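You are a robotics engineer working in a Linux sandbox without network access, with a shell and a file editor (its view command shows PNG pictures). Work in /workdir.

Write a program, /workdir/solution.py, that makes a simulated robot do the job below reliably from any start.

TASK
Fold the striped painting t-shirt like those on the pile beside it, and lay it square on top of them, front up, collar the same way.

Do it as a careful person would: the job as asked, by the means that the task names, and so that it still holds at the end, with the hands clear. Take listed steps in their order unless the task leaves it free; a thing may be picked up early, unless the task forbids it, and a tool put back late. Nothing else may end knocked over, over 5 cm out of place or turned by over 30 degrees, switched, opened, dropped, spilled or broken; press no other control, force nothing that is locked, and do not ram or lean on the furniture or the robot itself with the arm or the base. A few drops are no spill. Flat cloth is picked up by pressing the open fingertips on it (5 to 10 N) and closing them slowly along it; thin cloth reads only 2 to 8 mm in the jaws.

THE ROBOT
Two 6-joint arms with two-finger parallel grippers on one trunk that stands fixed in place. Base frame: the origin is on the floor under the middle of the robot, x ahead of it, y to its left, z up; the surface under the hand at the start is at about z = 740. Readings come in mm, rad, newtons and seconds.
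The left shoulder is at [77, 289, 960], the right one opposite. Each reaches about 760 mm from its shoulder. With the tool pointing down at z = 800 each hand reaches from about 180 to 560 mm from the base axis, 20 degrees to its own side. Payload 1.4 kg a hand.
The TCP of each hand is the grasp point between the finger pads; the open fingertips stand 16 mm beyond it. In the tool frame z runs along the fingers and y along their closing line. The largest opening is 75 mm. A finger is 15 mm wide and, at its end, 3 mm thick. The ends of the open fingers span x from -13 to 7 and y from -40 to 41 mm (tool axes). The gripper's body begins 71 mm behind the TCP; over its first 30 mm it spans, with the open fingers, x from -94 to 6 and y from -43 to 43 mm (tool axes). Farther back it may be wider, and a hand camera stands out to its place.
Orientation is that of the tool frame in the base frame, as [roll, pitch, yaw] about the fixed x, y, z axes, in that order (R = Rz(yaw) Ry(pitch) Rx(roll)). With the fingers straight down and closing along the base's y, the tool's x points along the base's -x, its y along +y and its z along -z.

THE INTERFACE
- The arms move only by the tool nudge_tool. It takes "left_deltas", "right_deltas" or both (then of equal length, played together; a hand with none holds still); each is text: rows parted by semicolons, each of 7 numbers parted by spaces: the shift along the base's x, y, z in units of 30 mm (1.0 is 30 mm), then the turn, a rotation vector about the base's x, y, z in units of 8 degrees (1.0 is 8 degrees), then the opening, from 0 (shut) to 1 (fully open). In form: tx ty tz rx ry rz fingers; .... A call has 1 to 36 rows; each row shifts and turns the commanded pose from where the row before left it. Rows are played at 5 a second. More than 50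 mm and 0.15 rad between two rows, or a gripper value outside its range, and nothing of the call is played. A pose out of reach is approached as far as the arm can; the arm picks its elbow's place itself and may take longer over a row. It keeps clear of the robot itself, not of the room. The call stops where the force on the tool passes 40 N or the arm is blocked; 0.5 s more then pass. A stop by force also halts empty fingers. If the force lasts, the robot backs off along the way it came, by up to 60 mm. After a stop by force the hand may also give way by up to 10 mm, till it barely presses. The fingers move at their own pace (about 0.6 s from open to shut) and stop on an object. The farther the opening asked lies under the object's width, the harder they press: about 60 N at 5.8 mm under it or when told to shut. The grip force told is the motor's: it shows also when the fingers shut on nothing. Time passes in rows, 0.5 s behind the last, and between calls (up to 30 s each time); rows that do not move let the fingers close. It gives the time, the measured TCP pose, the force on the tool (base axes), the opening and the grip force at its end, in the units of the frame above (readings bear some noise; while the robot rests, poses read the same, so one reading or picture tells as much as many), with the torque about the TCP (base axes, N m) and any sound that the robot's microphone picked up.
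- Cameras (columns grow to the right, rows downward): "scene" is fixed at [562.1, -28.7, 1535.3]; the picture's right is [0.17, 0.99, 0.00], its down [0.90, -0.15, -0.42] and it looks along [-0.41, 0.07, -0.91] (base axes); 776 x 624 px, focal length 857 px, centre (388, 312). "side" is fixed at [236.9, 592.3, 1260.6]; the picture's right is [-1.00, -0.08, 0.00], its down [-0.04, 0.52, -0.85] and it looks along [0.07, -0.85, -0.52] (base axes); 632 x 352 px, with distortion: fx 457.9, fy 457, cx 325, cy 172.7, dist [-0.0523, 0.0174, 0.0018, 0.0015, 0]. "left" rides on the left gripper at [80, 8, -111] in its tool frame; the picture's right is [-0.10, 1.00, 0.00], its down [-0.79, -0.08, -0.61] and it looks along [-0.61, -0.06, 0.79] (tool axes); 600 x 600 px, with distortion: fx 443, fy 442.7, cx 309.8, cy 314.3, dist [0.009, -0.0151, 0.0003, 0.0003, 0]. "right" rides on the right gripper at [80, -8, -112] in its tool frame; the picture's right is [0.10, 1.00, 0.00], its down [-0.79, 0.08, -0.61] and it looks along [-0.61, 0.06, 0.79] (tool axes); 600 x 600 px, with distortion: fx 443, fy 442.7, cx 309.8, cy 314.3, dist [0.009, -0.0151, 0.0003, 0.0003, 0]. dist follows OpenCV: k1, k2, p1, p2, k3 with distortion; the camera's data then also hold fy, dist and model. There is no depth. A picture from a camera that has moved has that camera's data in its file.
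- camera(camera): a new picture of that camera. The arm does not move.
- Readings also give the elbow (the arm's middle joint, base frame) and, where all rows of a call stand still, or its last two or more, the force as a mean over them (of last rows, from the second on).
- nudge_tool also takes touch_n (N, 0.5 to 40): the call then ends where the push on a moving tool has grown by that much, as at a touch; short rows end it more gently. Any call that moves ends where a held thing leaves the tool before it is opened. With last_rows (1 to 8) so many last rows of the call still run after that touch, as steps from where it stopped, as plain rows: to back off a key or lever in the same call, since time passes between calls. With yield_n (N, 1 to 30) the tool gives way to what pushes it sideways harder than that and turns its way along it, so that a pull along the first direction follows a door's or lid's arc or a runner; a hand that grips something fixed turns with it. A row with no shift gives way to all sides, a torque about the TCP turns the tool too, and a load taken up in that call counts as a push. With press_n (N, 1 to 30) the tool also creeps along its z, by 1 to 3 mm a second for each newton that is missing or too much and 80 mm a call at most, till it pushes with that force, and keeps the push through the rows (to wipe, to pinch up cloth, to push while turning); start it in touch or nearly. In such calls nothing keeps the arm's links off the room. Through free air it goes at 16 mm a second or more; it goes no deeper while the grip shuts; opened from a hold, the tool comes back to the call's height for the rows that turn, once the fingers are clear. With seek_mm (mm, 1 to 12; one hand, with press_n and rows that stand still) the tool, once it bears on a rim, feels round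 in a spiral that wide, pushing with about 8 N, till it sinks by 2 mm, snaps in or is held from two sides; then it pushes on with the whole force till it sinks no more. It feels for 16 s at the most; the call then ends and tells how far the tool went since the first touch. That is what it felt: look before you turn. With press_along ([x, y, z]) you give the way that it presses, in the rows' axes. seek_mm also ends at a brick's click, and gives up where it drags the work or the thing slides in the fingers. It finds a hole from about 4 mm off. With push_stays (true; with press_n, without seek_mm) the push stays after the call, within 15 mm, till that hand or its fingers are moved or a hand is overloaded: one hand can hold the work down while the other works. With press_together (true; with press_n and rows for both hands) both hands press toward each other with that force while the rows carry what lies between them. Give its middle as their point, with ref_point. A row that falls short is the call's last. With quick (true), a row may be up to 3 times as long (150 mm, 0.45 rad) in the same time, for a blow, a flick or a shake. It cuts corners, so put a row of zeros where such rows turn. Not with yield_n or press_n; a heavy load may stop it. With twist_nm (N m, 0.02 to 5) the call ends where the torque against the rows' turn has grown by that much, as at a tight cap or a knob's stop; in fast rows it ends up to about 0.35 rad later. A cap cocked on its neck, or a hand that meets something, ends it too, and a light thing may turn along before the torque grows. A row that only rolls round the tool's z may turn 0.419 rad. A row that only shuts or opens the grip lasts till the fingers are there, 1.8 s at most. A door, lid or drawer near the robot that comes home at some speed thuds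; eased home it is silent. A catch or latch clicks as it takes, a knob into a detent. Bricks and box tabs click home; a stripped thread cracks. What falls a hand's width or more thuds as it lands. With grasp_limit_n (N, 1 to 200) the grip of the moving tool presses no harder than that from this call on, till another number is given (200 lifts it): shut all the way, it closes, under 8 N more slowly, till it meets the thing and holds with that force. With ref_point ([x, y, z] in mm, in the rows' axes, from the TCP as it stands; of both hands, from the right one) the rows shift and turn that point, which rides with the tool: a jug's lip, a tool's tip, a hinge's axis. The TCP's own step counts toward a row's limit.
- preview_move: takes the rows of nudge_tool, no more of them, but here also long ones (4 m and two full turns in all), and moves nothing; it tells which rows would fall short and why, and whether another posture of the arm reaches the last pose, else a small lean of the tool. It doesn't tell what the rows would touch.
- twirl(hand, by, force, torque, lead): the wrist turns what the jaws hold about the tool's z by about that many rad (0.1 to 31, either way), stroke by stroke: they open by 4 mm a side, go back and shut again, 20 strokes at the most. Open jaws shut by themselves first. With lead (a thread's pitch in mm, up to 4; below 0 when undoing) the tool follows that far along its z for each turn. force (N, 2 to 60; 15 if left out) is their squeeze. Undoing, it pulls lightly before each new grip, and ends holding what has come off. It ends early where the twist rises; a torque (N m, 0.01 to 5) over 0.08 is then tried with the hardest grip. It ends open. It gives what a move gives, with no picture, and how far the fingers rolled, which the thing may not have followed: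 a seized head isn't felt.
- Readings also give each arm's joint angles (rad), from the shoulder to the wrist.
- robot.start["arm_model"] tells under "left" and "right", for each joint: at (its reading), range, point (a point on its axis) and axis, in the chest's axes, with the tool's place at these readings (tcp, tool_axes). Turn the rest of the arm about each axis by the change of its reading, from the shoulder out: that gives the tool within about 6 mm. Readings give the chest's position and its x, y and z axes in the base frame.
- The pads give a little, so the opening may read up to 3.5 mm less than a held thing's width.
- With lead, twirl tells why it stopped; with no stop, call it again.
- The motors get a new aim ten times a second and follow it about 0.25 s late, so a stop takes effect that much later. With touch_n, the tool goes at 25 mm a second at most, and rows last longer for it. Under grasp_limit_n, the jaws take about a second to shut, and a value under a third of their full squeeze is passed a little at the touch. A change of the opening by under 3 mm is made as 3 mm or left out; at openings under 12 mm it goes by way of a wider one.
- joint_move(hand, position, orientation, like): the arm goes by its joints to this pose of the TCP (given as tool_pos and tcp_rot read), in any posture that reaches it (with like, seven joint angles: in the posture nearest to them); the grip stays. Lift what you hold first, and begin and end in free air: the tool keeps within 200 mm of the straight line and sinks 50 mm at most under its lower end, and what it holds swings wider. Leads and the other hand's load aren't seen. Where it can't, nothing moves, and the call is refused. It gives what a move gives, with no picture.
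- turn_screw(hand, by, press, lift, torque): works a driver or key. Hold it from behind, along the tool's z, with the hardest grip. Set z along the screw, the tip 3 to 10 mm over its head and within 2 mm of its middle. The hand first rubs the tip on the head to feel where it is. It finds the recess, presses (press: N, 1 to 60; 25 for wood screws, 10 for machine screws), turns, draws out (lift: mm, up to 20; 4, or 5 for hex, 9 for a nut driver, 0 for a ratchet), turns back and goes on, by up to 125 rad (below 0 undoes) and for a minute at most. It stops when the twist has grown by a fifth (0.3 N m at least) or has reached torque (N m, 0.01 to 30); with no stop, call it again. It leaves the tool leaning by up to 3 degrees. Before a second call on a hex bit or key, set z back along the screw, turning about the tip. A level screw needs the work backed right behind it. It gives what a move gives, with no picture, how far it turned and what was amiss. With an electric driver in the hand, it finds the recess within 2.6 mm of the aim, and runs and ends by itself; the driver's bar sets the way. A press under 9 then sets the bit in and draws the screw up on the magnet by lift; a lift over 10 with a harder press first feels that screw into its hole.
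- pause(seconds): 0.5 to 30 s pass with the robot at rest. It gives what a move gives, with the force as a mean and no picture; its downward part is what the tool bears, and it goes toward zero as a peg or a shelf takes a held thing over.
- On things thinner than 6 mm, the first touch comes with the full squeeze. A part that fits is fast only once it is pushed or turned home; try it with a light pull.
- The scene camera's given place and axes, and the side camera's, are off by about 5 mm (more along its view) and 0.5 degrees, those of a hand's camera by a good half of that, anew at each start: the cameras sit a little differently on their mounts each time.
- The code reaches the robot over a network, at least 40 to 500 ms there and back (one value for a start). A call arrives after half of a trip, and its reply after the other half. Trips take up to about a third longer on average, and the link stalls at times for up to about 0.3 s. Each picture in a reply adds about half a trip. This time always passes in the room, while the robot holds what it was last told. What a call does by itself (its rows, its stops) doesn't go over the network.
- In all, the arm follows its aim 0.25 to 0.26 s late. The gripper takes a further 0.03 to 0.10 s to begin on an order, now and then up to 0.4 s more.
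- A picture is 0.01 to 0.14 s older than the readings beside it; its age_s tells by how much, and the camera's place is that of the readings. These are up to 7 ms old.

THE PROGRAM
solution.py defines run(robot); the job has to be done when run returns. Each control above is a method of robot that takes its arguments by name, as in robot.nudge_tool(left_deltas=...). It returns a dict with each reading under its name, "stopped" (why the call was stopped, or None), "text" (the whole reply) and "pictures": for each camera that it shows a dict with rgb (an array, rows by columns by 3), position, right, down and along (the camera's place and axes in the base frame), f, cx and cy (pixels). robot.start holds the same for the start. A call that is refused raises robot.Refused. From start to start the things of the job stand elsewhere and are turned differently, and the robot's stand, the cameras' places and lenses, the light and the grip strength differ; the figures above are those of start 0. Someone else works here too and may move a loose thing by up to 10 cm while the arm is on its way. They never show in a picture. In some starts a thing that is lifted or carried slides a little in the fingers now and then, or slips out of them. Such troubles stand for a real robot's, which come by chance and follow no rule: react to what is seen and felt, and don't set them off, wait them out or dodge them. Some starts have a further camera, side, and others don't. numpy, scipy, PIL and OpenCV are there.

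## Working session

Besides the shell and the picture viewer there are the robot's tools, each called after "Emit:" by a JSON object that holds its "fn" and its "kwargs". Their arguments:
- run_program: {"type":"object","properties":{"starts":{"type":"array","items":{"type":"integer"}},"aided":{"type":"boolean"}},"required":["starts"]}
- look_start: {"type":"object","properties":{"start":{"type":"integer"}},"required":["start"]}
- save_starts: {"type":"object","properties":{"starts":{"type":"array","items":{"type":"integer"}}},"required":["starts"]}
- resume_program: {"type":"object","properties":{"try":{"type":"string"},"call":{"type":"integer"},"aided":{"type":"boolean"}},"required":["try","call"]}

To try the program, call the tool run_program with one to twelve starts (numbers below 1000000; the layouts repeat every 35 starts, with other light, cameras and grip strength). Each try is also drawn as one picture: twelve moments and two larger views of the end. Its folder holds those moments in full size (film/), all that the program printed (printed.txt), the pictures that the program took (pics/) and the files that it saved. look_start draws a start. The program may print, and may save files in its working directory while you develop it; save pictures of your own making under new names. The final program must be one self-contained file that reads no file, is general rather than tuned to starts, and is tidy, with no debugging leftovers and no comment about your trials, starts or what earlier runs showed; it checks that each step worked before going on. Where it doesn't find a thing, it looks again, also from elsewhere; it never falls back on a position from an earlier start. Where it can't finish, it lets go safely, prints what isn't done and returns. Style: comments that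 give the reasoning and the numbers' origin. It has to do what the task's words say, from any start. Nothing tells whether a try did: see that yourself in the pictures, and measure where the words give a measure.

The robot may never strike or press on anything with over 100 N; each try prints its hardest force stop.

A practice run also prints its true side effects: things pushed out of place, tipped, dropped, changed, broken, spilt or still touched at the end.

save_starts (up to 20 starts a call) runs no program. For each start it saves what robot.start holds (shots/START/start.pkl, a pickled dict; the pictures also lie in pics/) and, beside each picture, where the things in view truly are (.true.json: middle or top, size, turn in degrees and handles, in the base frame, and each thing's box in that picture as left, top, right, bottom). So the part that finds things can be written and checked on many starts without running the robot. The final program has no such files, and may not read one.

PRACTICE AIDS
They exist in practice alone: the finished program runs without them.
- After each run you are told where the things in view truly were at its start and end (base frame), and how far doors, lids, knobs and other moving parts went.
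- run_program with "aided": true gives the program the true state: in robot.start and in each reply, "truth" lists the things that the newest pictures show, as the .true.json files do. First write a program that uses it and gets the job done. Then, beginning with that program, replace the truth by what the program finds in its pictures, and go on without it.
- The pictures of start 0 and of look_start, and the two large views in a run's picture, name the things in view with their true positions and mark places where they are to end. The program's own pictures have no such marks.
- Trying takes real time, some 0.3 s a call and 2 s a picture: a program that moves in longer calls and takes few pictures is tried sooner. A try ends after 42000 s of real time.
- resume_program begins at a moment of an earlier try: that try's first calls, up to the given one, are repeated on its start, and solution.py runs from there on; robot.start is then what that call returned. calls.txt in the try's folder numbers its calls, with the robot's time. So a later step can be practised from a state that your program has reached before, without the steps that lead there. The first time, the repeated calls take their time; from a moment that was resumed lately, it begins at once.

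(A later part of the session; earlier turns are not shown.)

View /workdir/dev/m1.png

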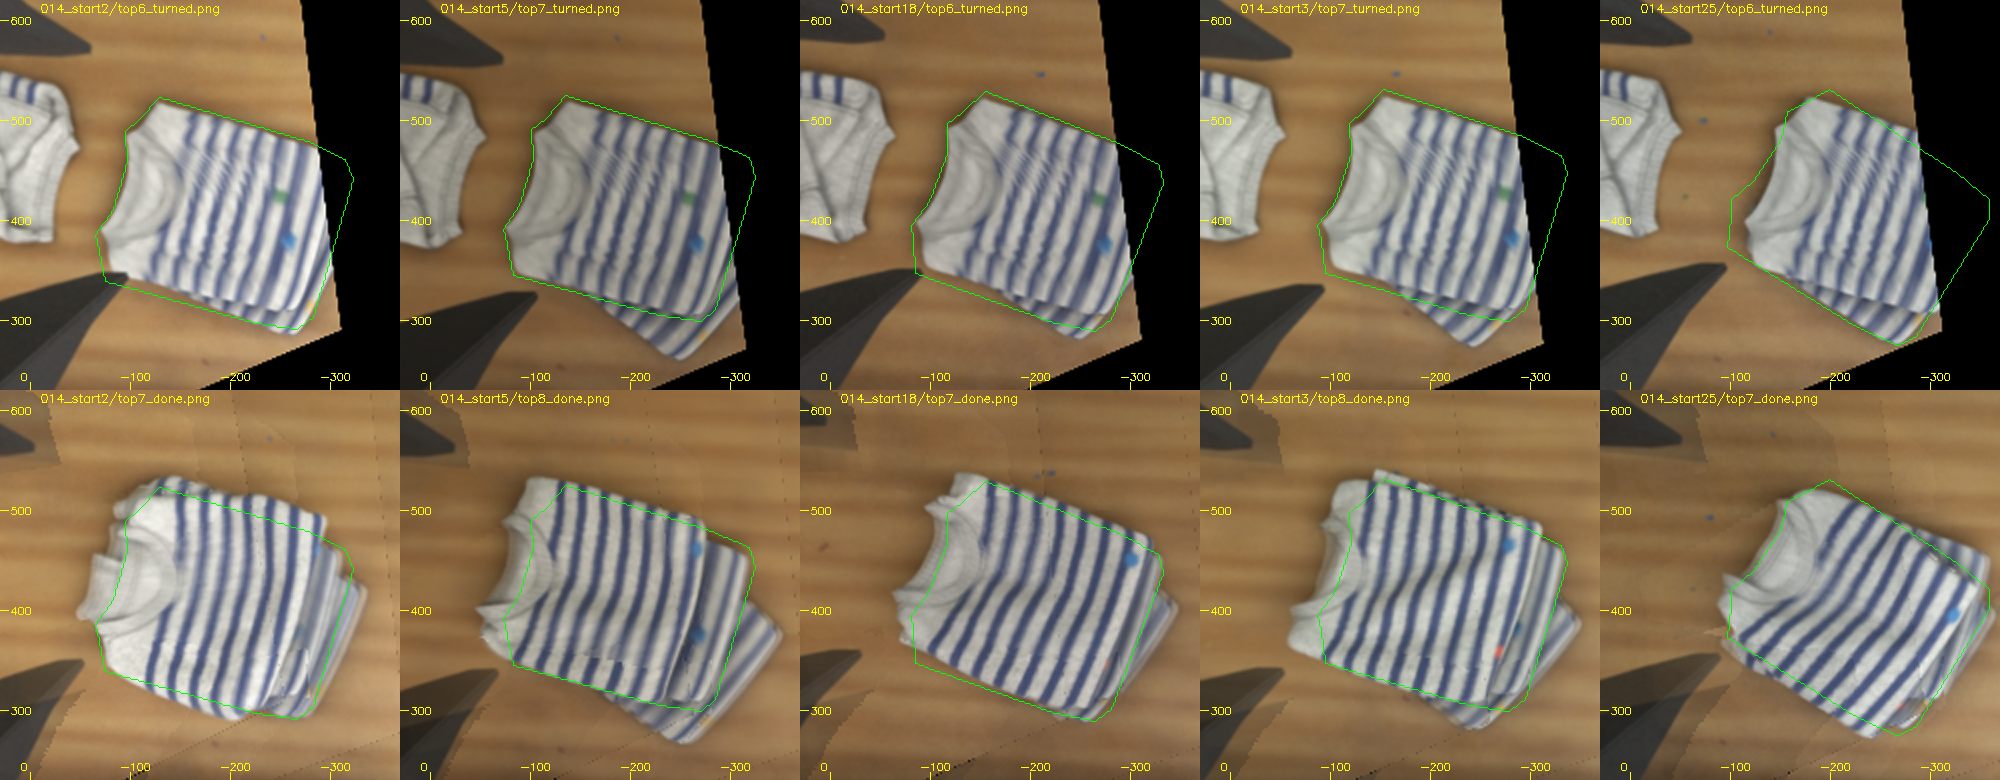

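View /workdir/dev/m2.png

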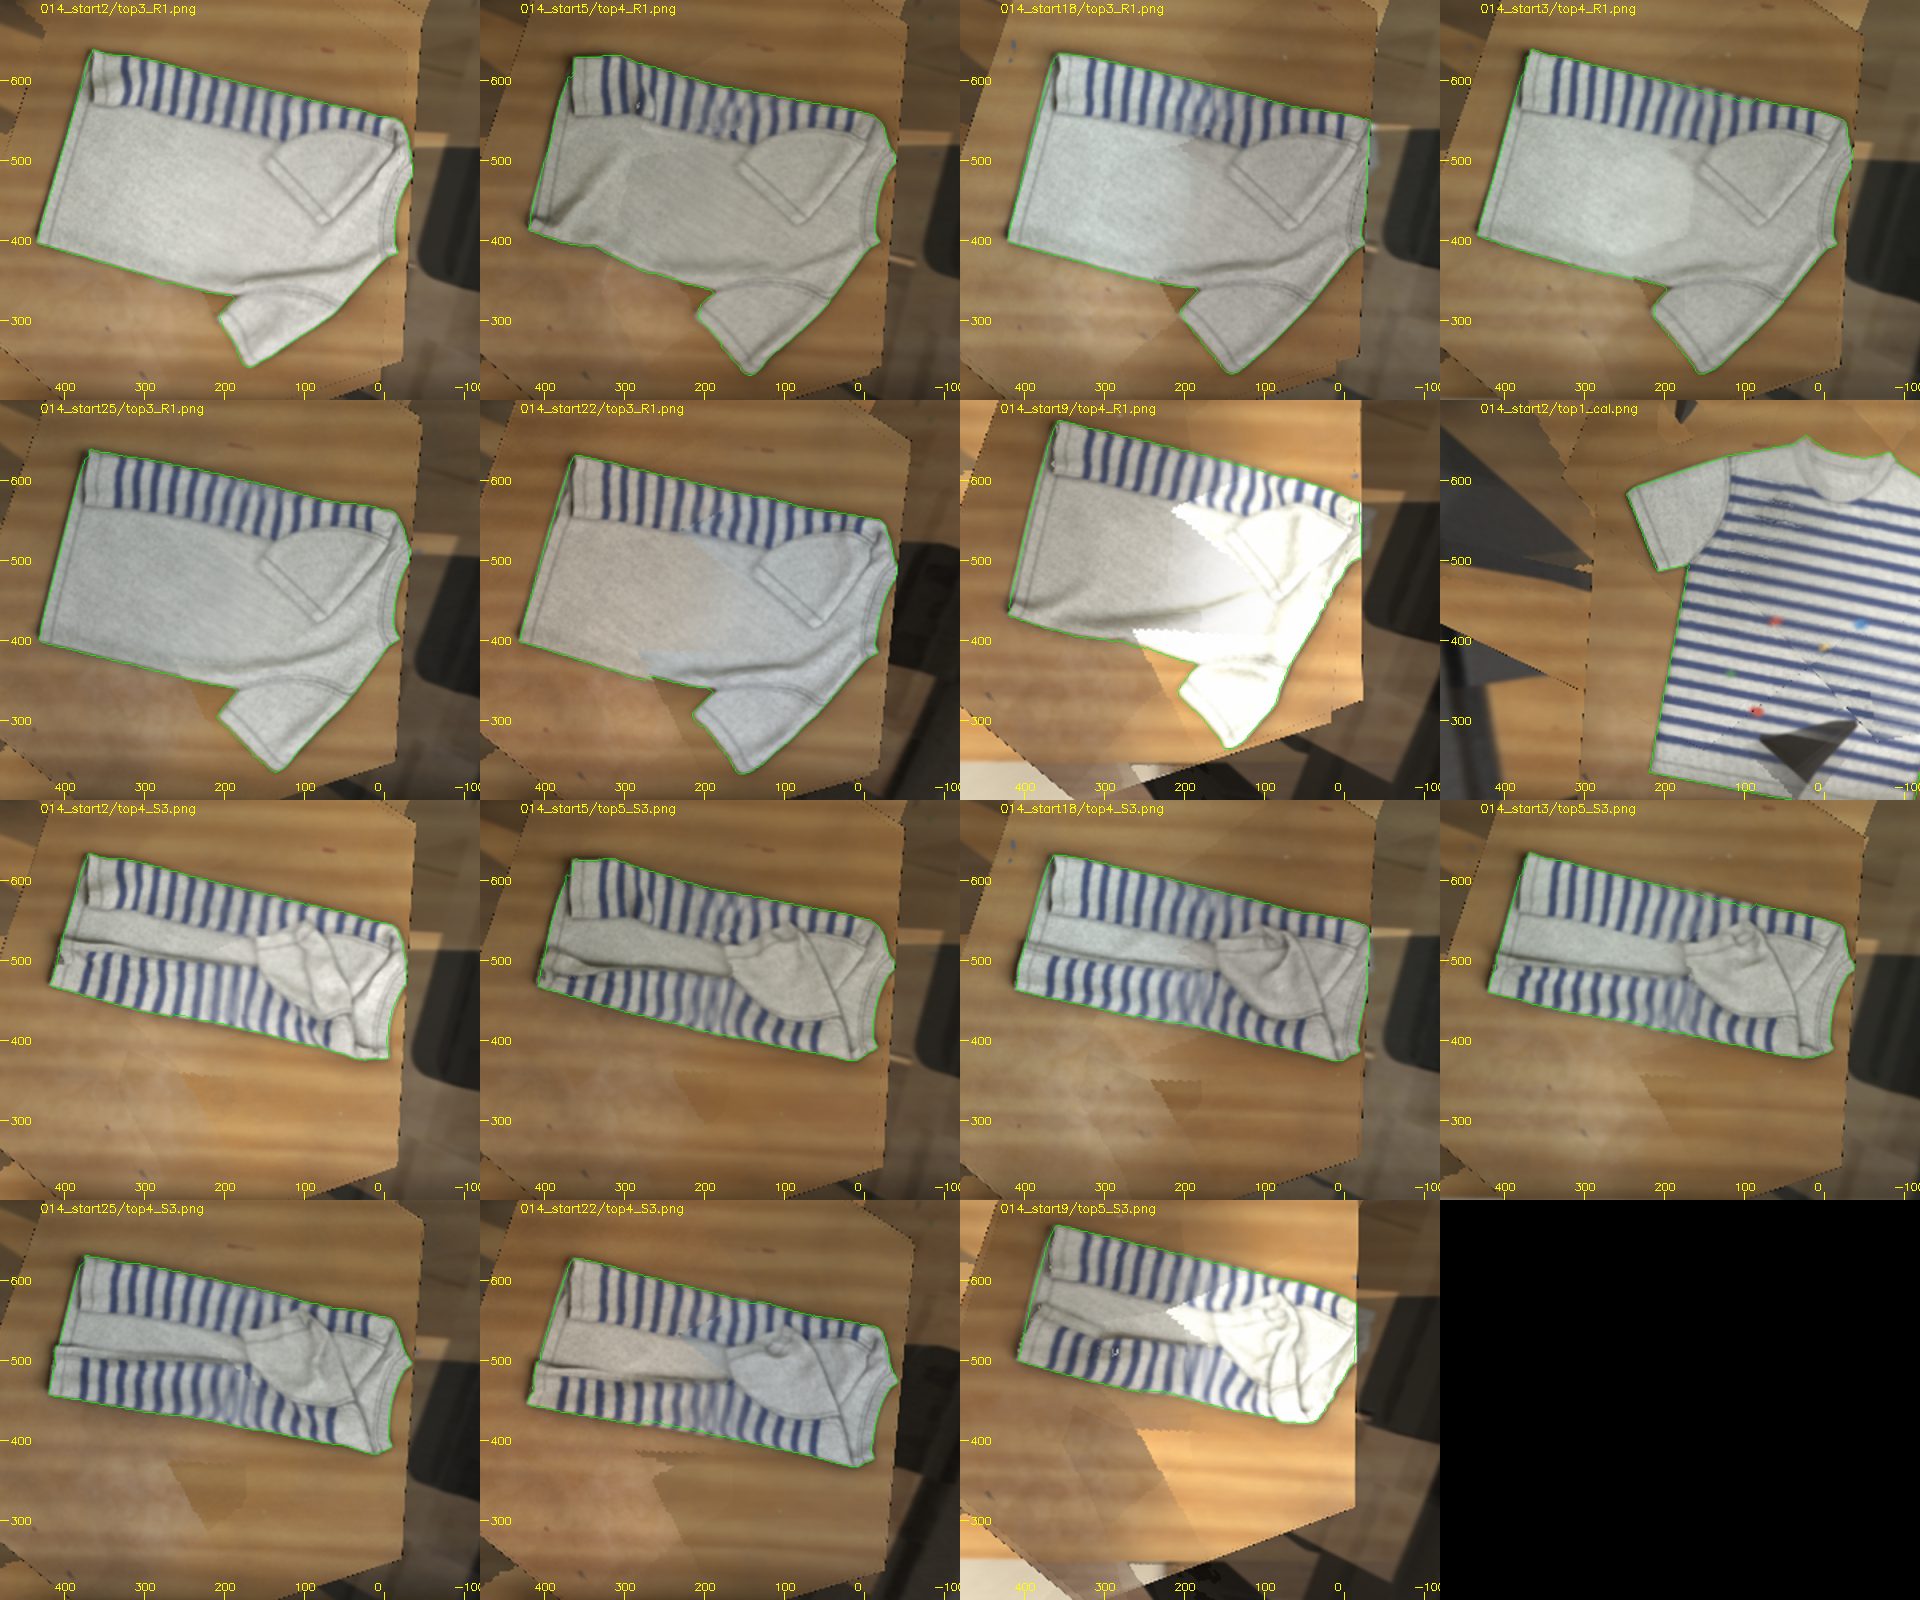

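```bash
cd /workdir && ls dev runs | head -150
```

```text
dev:
a3.py
a3_012.py
a3_013.py
b2.py
base.py
blank.png
build.sh
build3.sh
crop.py
dry.py
dry3.py
e1.py
e2.py
e3.py
e4.py
e5.py
e6.py
e7.py
e8.py
e9.py
f1.py
f2.py
f3.py
fitcol.py
fitcol2.py
fitk.py
handerr.py
handerr2.py
k2.py
kin.py
m1.png
m2.png
mont.py
ortho.py
picat.py
reach.py
s3.py
s3_012.py
s3_013.py
survey.py
tpl.png
tv3.py
zreg.py

runs:
003_start0
004_start0
005_start8
006_start1
006_start2
006_start30
007_start11
007_start15
007_start24
007_start27
007_start5
007_start8
008_start1
008_start2
008_start3
009_start110
009_start20
009_start24
009_start29
009_start40
009_start5
009_start55
009_start59
009_start64
009_start75
009_start90
009_start94
010_start0
010_start1
010_start2
010_start23
010_start24
010_start27
010_start28
010_start30
010_start32
010_start5
010_start6
010_start8
011_start0
011_start10
011_start14
011_start17
011_start18
011_start25
011_start3
011_start32
011_start34
011_start4
011_start6
011_start9
012_start1
012_start11
012_start13
012_start2
012_start20
012_start21
012_start22
012_start23
012_start29
012_start5
012_start7
012_start8
013_start1
013_start10
013_start13
013_start14
013_start18
013_start19
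013_start2
013_start22
013_start25
013_start7
013_start8
013_start9
014_start1
014_start17
014_start18
014_start2
014_start22
014_start25
014_start3
014_start4
014_start5
014_start7
014_start8
014_start9
```

```bash
cd /workdir && cat dev/a3.py
```

```text
import cv2
import numpy as np
from scipy.linalg import block_diag
from scipy.spatial.transform import Rotation
import os, time, pickle                                                                 #DEV
np.set_printoptions(suppress=True, precision=1, linewidth=200)                          #DEV
SID = int(os.getcwd().split('start')[-1].split('_')[0]) if 'start' in os.getcwd() else -1   #DEV
def log(*a):                                                                            #DEV
    with open('log.txt', 'a') as f: print(*a, file=f)                                   #DEV

# Units: mm, degrees and newtons. Whatever comes in pairs is in the order left, right.
HANDS = ("left", "right")
LEFT, RIGHT, BOTH = 0, 1, slice(None)
TABLE = 740.0       # height of the table top, from the robot's description
TIP = 16.0          # the fingertips stand this far beyond the TCP
OPEN = 75.0         # largest opening of the jaws
UP = np.array([0.0, 0.0, 1.0])


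class Trouble(Exception):
    """A step did not work out; the message says what is wrong."""


def heading(angle):
    """Level unit vector at this angle from the base's x axis."""
    return np.array([np.cos(np.radians(angle)), np.sin(np.radians(angle))])


def angle_of(vector):
    return np.degrees(np.arctan2(vector[..., 1], vector[..., 0]))


def at(xy, z):
    """Level points lifted to the height z."""
    xy = np.asarray(xy, float)[..., :2]
    return np.concatenate([xy, np.broadcast_to(z, xy.shape[:-1])[..., None]], -1)


def dot(a, b):
    return (a * b).sum(-1, keepdims=True)


def unit(vector):
    return vector / np.sqrt(dot(vector, vector))


def spin(vector):
    """Rotation matrices for an array of rotation vectors (rad)."""
    matrices = Rotation.from_rotvec(np.reshape(vector, (-1, 3))).as_matrix()
    return matrices.reshape(np.shape(vector) + (3,))


# --------------------------------------------------------------------------------------
# A model of the arms, to choose hand orientations that reach and that keep clear
# --------------------------------------------------------------------------------------

# The state of a hand is a row of eight numbers. With yaw, pitch and roll at 0 the fingers
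# point down and close along y. Pitch swings them forward, keeping the closing line level.
XYZ, ANGLES, GAP, PRESS = slice(0, 3), slice(3, 6), 6, 7
FINGERS_DOWN = np.diag([-1.0, 1.0, -1.0])

# Link lengths and joint ranges are those of robot.start["arm_model"].
BASES = np.array([[60.0, 300.0, 960.0], [60.0, -300.0, 960.0]])
UPPER_ARM, FOREARM = 264.0, 252.2
STIFFNESS = np.array([75, 70, 70, 20, 20, 10.0])  # N m/rad, measured by pressing on the table

# Balls (x, y, z, radius; tool axes) round the fingers, the gripper's body and its camera.
TOOL_BALLS = np.array([
    [-3, 0, 8, 22], [-15, 0, -25, 30], [-10, 28, -50, 22], [-10, -28, -50, 22],
    [-12, 22, -85, 24], [-12, -22, -85, 24], [-76, 22, -85, 24], [-76, -22, -85, 24],
    [-44, 0, -125, 34], [35, 0, -125, 10], [86, 0, -118, 24]], float)
RADII = np.r_[TOOL_BALLS[:, 3], 38, 36, 44, 38, 36, 40, 56, 47, 42]   # then up the arm
STAND_FRONT, STAND_TOP = 155.0, 850.0    # edge of the platform that carries the arms


def tool_axes(angles):
    """Rotation matrices of the tool for an array of (yaw, pitch, roll)."""
    yaw, pitch, roll = np.reshape(angles, (-1, 3)).T
    turned = Rotation.from_euler("yxz", np.c_[-pitch, roll, yaw], degrees=True).as_matrix()
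    return (turned @ FINGERS_DOWN).reshape(np.shape(angles) + (3,))


def posture(tcp, axes):
    """Inverse kinematics of both arms: a point on each joint's axis, those axes, and how
    far the joints stay inside their ranges (rad)."""
    x, z = axes[..., 0], axes[..., 2]
    wrist = tcp - 166 * z - 44 * x
    out = unit((wrist - BASES) * [1, 1, 0])
    across = np.cross(UP, out)
    link = unit(z - dot(z, across) * across)
    wrist_axis = np.cross(link, across)
    shoulder, fore = BASES + 20 * out, wrist - 74 * link

    def tilt(vector):
        return np.arctan2(dot(vector, out), vector[..., 2:])

    span = np.sqrt(dot(fore - shoulder, fore - shoulder))
    cosine = (UPPER_ARM ** 2 + span ** 2 - FOREARM ** 2) / (2 * UPPER_ARM * span)
    q2 = tilt(fore - shoulder) - np.arccos(np.clip(cosine, -1, 1))
    elbow = shoulder + UPPER_ARM * (np.sin(q2) * out + np.cos(q2) * UP)
    q3 = (tilt(fore - elbow) - q2 + 1.243) % (2 * np.pi) - 1
    q4 = (tilt(link) - q2 - q3 + np.pi) % (2 * np.pi) - np.pi
    q5 = np.arcsin(dot(z, across))
    q6 = np.arctan2(dot(np.cross(wrist_axis, x), z), -dot(wrist_axis, x))
    slack = np.concatenate([2.0 - q2, q2 + 1.5, 2.85 - q3, 1.54 - abs(q4), 1.5 - abs(q5),
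                            2.06 - abs(q6), (505 - span) / 100], -1)
    points = np.stack([BASES + 0 * out, shoulder, elbow, fore, wrist, wrist], -2)
    return points, np.stack([UP + 0 * out, across, across, across, wrist_axis, z], -2), slack


def levers_of(tcp, axes):
    """The joints' axes, and how far the TCP moves (mm/rad) as each of them turns."""
    points, joint_axes, _ = posture(tcp, axes)
    return joint_axes, np.cross(joint_axes, tcp[..., None, :] - points)


# Each joint stands a little off its reading. The TCP is still read well in front of its own
# shoulder, and the worse the more the posture differs from this one.
HOME_LEVERS = levers_of(np.array([[430.0, 280, 850], [430.0, -280, 850]]),
                        np.array([FINGERS_DOWN] * 2))[1]


class Arms:
    """Plays paths of both hands, given as true fingertip places."""

    def __init__(self, robot):
        self.robot = robot
        self.reading = robot.start
        # What the readings miss, for each hand: six joint offsets (rad), a shift in base
        # axes, and a shift of the camera on its mount. They are found from pictures.
        self.errors = np.zeros((2, 12))
        self.resume(self.widths())

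    def measured(self):
        """TCPs and tool axes as the motors tell them."""
        tcp = np.array([self.reading[hand + "_tool_pos"] for hand in HANDS], float)
        angles = [self.reading[hand + "_tcp_rot"] for hand in HANDS]
        return tcp, Rotation.from_euler("xyz", angles).as_matrix()

    def widths(self):
        return np.array([self.reading[hand + "_width"] for hand in HANDS])

    def misreading(self, joint_axes, levers):
        """True less read turn and TCP. Pictures tell little of a plain shift in height."""
        offsets = self.errors[:, :6, None]
        shift = (offsets * (levers - HOME_LEVERS)).sum(-2) + at(self.errors[:, 6:9], 0)
        return (offsets * joint_axes).sum(-2), shift

    def pose(self):
        """True fingertip places and tool axes."""
        tcp, axes = self.measured()
        turn, shift = self.misreading(*levers_of(tcp, axes))
        axes = spin(turn) @ axes
        return tcp + shift + TIP * axes[..., 2], axes

    def resume(self, gaps):
        """Go on from where the hands are, as the robot does at the start and after a stop."""
        self.sent = self.measured()
        tips, axes = self.pose()
        pitch, roll, yaw = Rotation.from_matrix(axes @ FINGERS_DOWN).as_euler("yxz", degrees=True).T
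        self.state = np.c_[tips, yaw, -pitch, roll, np.clip(gaps, 0, OPEN), [0, 0]]

    def command(self, states):
        """The poses to ask for. The joints are springs, so a push on the table is made by
        asking for the pose that they will give way from under just that force."""
        axes = tool_axes(states[..., ANGLES])
        tcp = states[..., XYZ] - TIP * axes[..., 2]
        joint_axes, levers = levers_of(tcp, axes)
        turn, shift = self.misreading(joint_axes, levers)
        tip_levers = levers + np.cross(joint_axes, TIP * axes[..., None, :, 2])
        give = -tip_levers[..., 2:] / 1000 * states[..., PRESS, None, None] / STIFFNESS[:, None]
        return (tcp - shift + (give * levers).sum(-2),
                spin((give * joint_axes).sum(-2) - turn) @ axes)

    def clearances(self, states):
        """Room to spare (mm) at the joint limits, the platform, the table and between the arms."""
        tcp, axes = self.command(states)
        points, joint_axes, slack = posture(tcp, axes)
        shoulder, elbow, fore, wrist = (points[..., k, :] for k in (1, 2, 3, 4))
        bulge = np.cross(unit(fore - elbow), joint_axes[..., 1, :])   # the forearm is bowed
        links = [wrist, wrist + 66 * joint_axes[..., 4, :], fore]
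        links += [fore + k * ((elbow - fore) / 4 + 15 * bulge) for k in (1, 2, 3)]
        links += [elbow + k * (shoulder - elbow) / 4 for k in (0, 1, 2)]
        tool = tcp[..., None, :] + TOOL_BALLS[:, :3] @ np.swapaxes(axes, -1, -2)
        balls = np.concatenate([tool, np.stack(links, -2)], -2)
        apart = balls[..., LEFT, :, None, :] - balls[..., RIGHT, None, :, :]
        between = (np.sqrt((apart ** 2).sum(-1)) - RADII[:, None] - RADII).min(-1)
        ahead, above = balls[..., :14, 0] - STAND_FRONT, balls[..., :14, 2] - STAND_TOP
        stand = np.where((ahead > 0) & (above > 0), np.hypot(ahead, above),
                         np.maximum(ahead, above)) - RADII[:14]
        upward = tool_axes(states[..., ANGLES])[..., 2, :]
        table = (states[..., 2:3] - TABLE + upward @ (TOOL_BALLS[4:, :3] - TIP * UP).T
                 - TOOL_BALLS[4:, 3])
        flat = states.shape[:-2] + (-1,)
        return 100 * slack.reshape(flat), stand.reshape(flat), table.reshape(flat), between

    def ease(self, path, tied=True, spare=0):
        """Turn the hands along a path as little and as smoothly as reach and clearance
        allow (Gauss-Newton). Near the table the closing line is kept level."""
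        count = len(path)
        low = (path[..., 2] < TABLE + 20) & (path[..., GAP] > 0) | (path[..., PRESS] > 0)
        weights = np.where(low[..., None], [10.0, 1.0, 400.0], 1.0)
        steps = (np.eye(count) - np.eye(count, k=-1))[0 if tied else 1:]
        stay = np.diag(weights.ravel()) + np.kron(steps.T @ steps, np.eye(6)) * (6 if tied else 1e4)
        probes = np.r_[np.zeros((1, 6)), np.eye(6) / 2].reshape(7, 1, 2, 3)

        def shortfalls(changes, parting):
            trial = np.repeat(path[None], len(changes), 0)
            trial[..., ANGLES] += changes
            rooms = zip(self.clearances(trial), (8, 12 + spare, 14, 16 + spare), (14, 7, 7, parting))
            return np.concatenate([weight * np.maximum(margin - room, 0)
                                   for room, margin, weight in rooms], -1)

        change = np.zeros(count * 6)
        # Reach comes first: the arms are parted only once both have a sensible posture.
        for parting in (0, 0, 0, 0.5, 1, 2) + (4,) * 14:
            lack = shortfalls(change.reshape(count, 2, 3) + probes, parting)
            slope = (2 * (lack[1:] - lack[0])).transpose(1, 0, 2)
            normal = stay + block_diag(*(slope @ slope.transpose(0, 2, 1)))
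            step = np.linalg.solve(normal, stay @ change + (slope @ lack[0, ..., None]).ravel())
            trials = change - np.outer([1, 0.5, 0.2, 0.05], np.clip(step, -15, 15))
            costs = (shortfalls(trials.reshape(-1, count, 2, 3), parting) ** 2).sum((1, 2))
            change = trials[np.argmin(costs + (trials @ stay * trials).sum(1))]
        eased = path.copy()
        eased[..., ANGLES] += change.reshape(count, 2, 3)
        return eased

    def plan(self, goals):
        """States, one for each row, from the present one through the goals."""
        path = [self.state]
        for goal, step, rows in goals:
            way = np.nan_to_num(goal - path[-1])
            rows = max(rows, np.linalg.norm(way[:, XYZ], axis=1).max() / step,
                       np.linalg.norm(way[:, ANGLES], axis=1).max() / 8)
            rows = int(np.ceil(rows))
            path += list(path[-1] + way * np.linspace(1 / rows, 1, rows)[:, None, None])
        return np.array(path[1:])

    def rows_for(self, path, split=True):
        """A path as rows of nudge_tool: (row, hand, 7 numbers)."""
        rows = []
        tcp, axes = self.sent
        for goal_tcp, goal_axes, gap in zip(*self.command(path), path[..., GAP]):
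            shift = goal_tcp - tcp
            turn = Rotation.from_matrix(goal_axes @ np.swapaxes(axes, 1, 2)).as_rotvec()
            # A row may be 50 mm and 0.15 rad long; its units are 30 mm and 8 degrees.
            parts = 1 + split * int(max(np.linalg.norm(shift, axis=1).max() / 49.5,
                                        np.linalg.norm(turn, axis=1).max() / 0.148))
            rows += [np.c_[shift / 30 / parts, np.degrees(turn) / 8 / parts,
                           np.clip(gap / OPEN, 0, 1)]] * parts
            tcp, axes = goal_tcp, goal_axes
        return np.array(rows)

    def move(self, *goals, tag=''):
        """Go through the goals. Where room is tight the robot's own preview has the last
        word, and the path is eased again with more to spare if it objects."""
        for spare in (0, 10, 22):
            path = self.ease(self.plan(goals), spare=spare)
            _, stand, _, between = self.clearances(path)
            if min(stand.min(), between.min()) > 35:
                break
            sparse = self.rows_for(path[::-1 - len(path) // 36][::-1], split=False)
            text = self.robot.preview_move(**as_text(sparse))["text"]
            if "fall short" not in text:
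                break
            log('   PREVIEW', spare, text[:400])                                         #DEV
        rooms = [r.min(-1) for r in self.clearances(path)]                               #DEV
        bad = any(r.min() < m for r, m in zip(rooms, (2, 3, 5, 8)))                      #DEV
        log('!!' if bad else '..', tag, 'slack/stand/table/gap', np.array([r.min() for r in rooms]).round(), 'rows', [int(r.argmin()) for r in rooms], 'of', len(path), 'end', path[-1][:, :6].round().ravel())  #DEV
        rows = self.rows_for(path)
        for first in range(0, len(rows), 36):
            part = rows[first:first + 36]
            t0 = time.time()                                                             #DEV
            self.reading = self.robot.nudge_tool(**as_text(part))
            r = self.reading; ex = [l for l in r['text'].split('\n') if l and not l.startswith(('time_s', 'left_', 'right_', 'chest', 'left joints', 'right joints', 'stops so'))]  #DEV
            log('[%s] rows %d t=%.1f real %.0f' % (tag, len(part), r['time_s'], time.time() - t0), r['stopped'] or '', ex or '')   #DEV
            if self.reading["stopped"] or "out of reach" in self.reading["text"]:
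                self.resume(part[-1, :, GAP] * OPEN)
                log('     tips', self.pose()[0].ravel(), 'w', self.widths())                #DEV
                raise Trouble("a move was stopped: %s" % (self.reading["stopped"] or "out of reach"))
        self.sent, self.state = self.command(path[-1]), path[-1]
        log('     off', (self.pose()[0] - self.state[:, XYZ]).ravel(), 'F', r['left_contact_force'], r['right_contact_force'], 'w', self.widths())   #DEV


def as_text(rows):
    return {hand + "_deltas": ";".join(" ".join("%.4f" % x for x in row) for row in rows[:, k])
            for k, hand in enumerate(HANDS)}


def aim(tip=None, yaw=None, pitch=None, roll=None, gap=None, press=None, hand=BOTH,
        step=45.0, rows=1):
    """A goal for Arms.move. What is left out stays as it is. Step is the way of one row."""
    goal = np.full((2, 8), np.nan)
    for column, value in zip((XYZ, 3, 4, 5, GAP, PRESS), (tip, yaw, pitch, roll, gap, press)):
        if value is not None:
            goal[hand, column] = value
    return goal, step, rows
```

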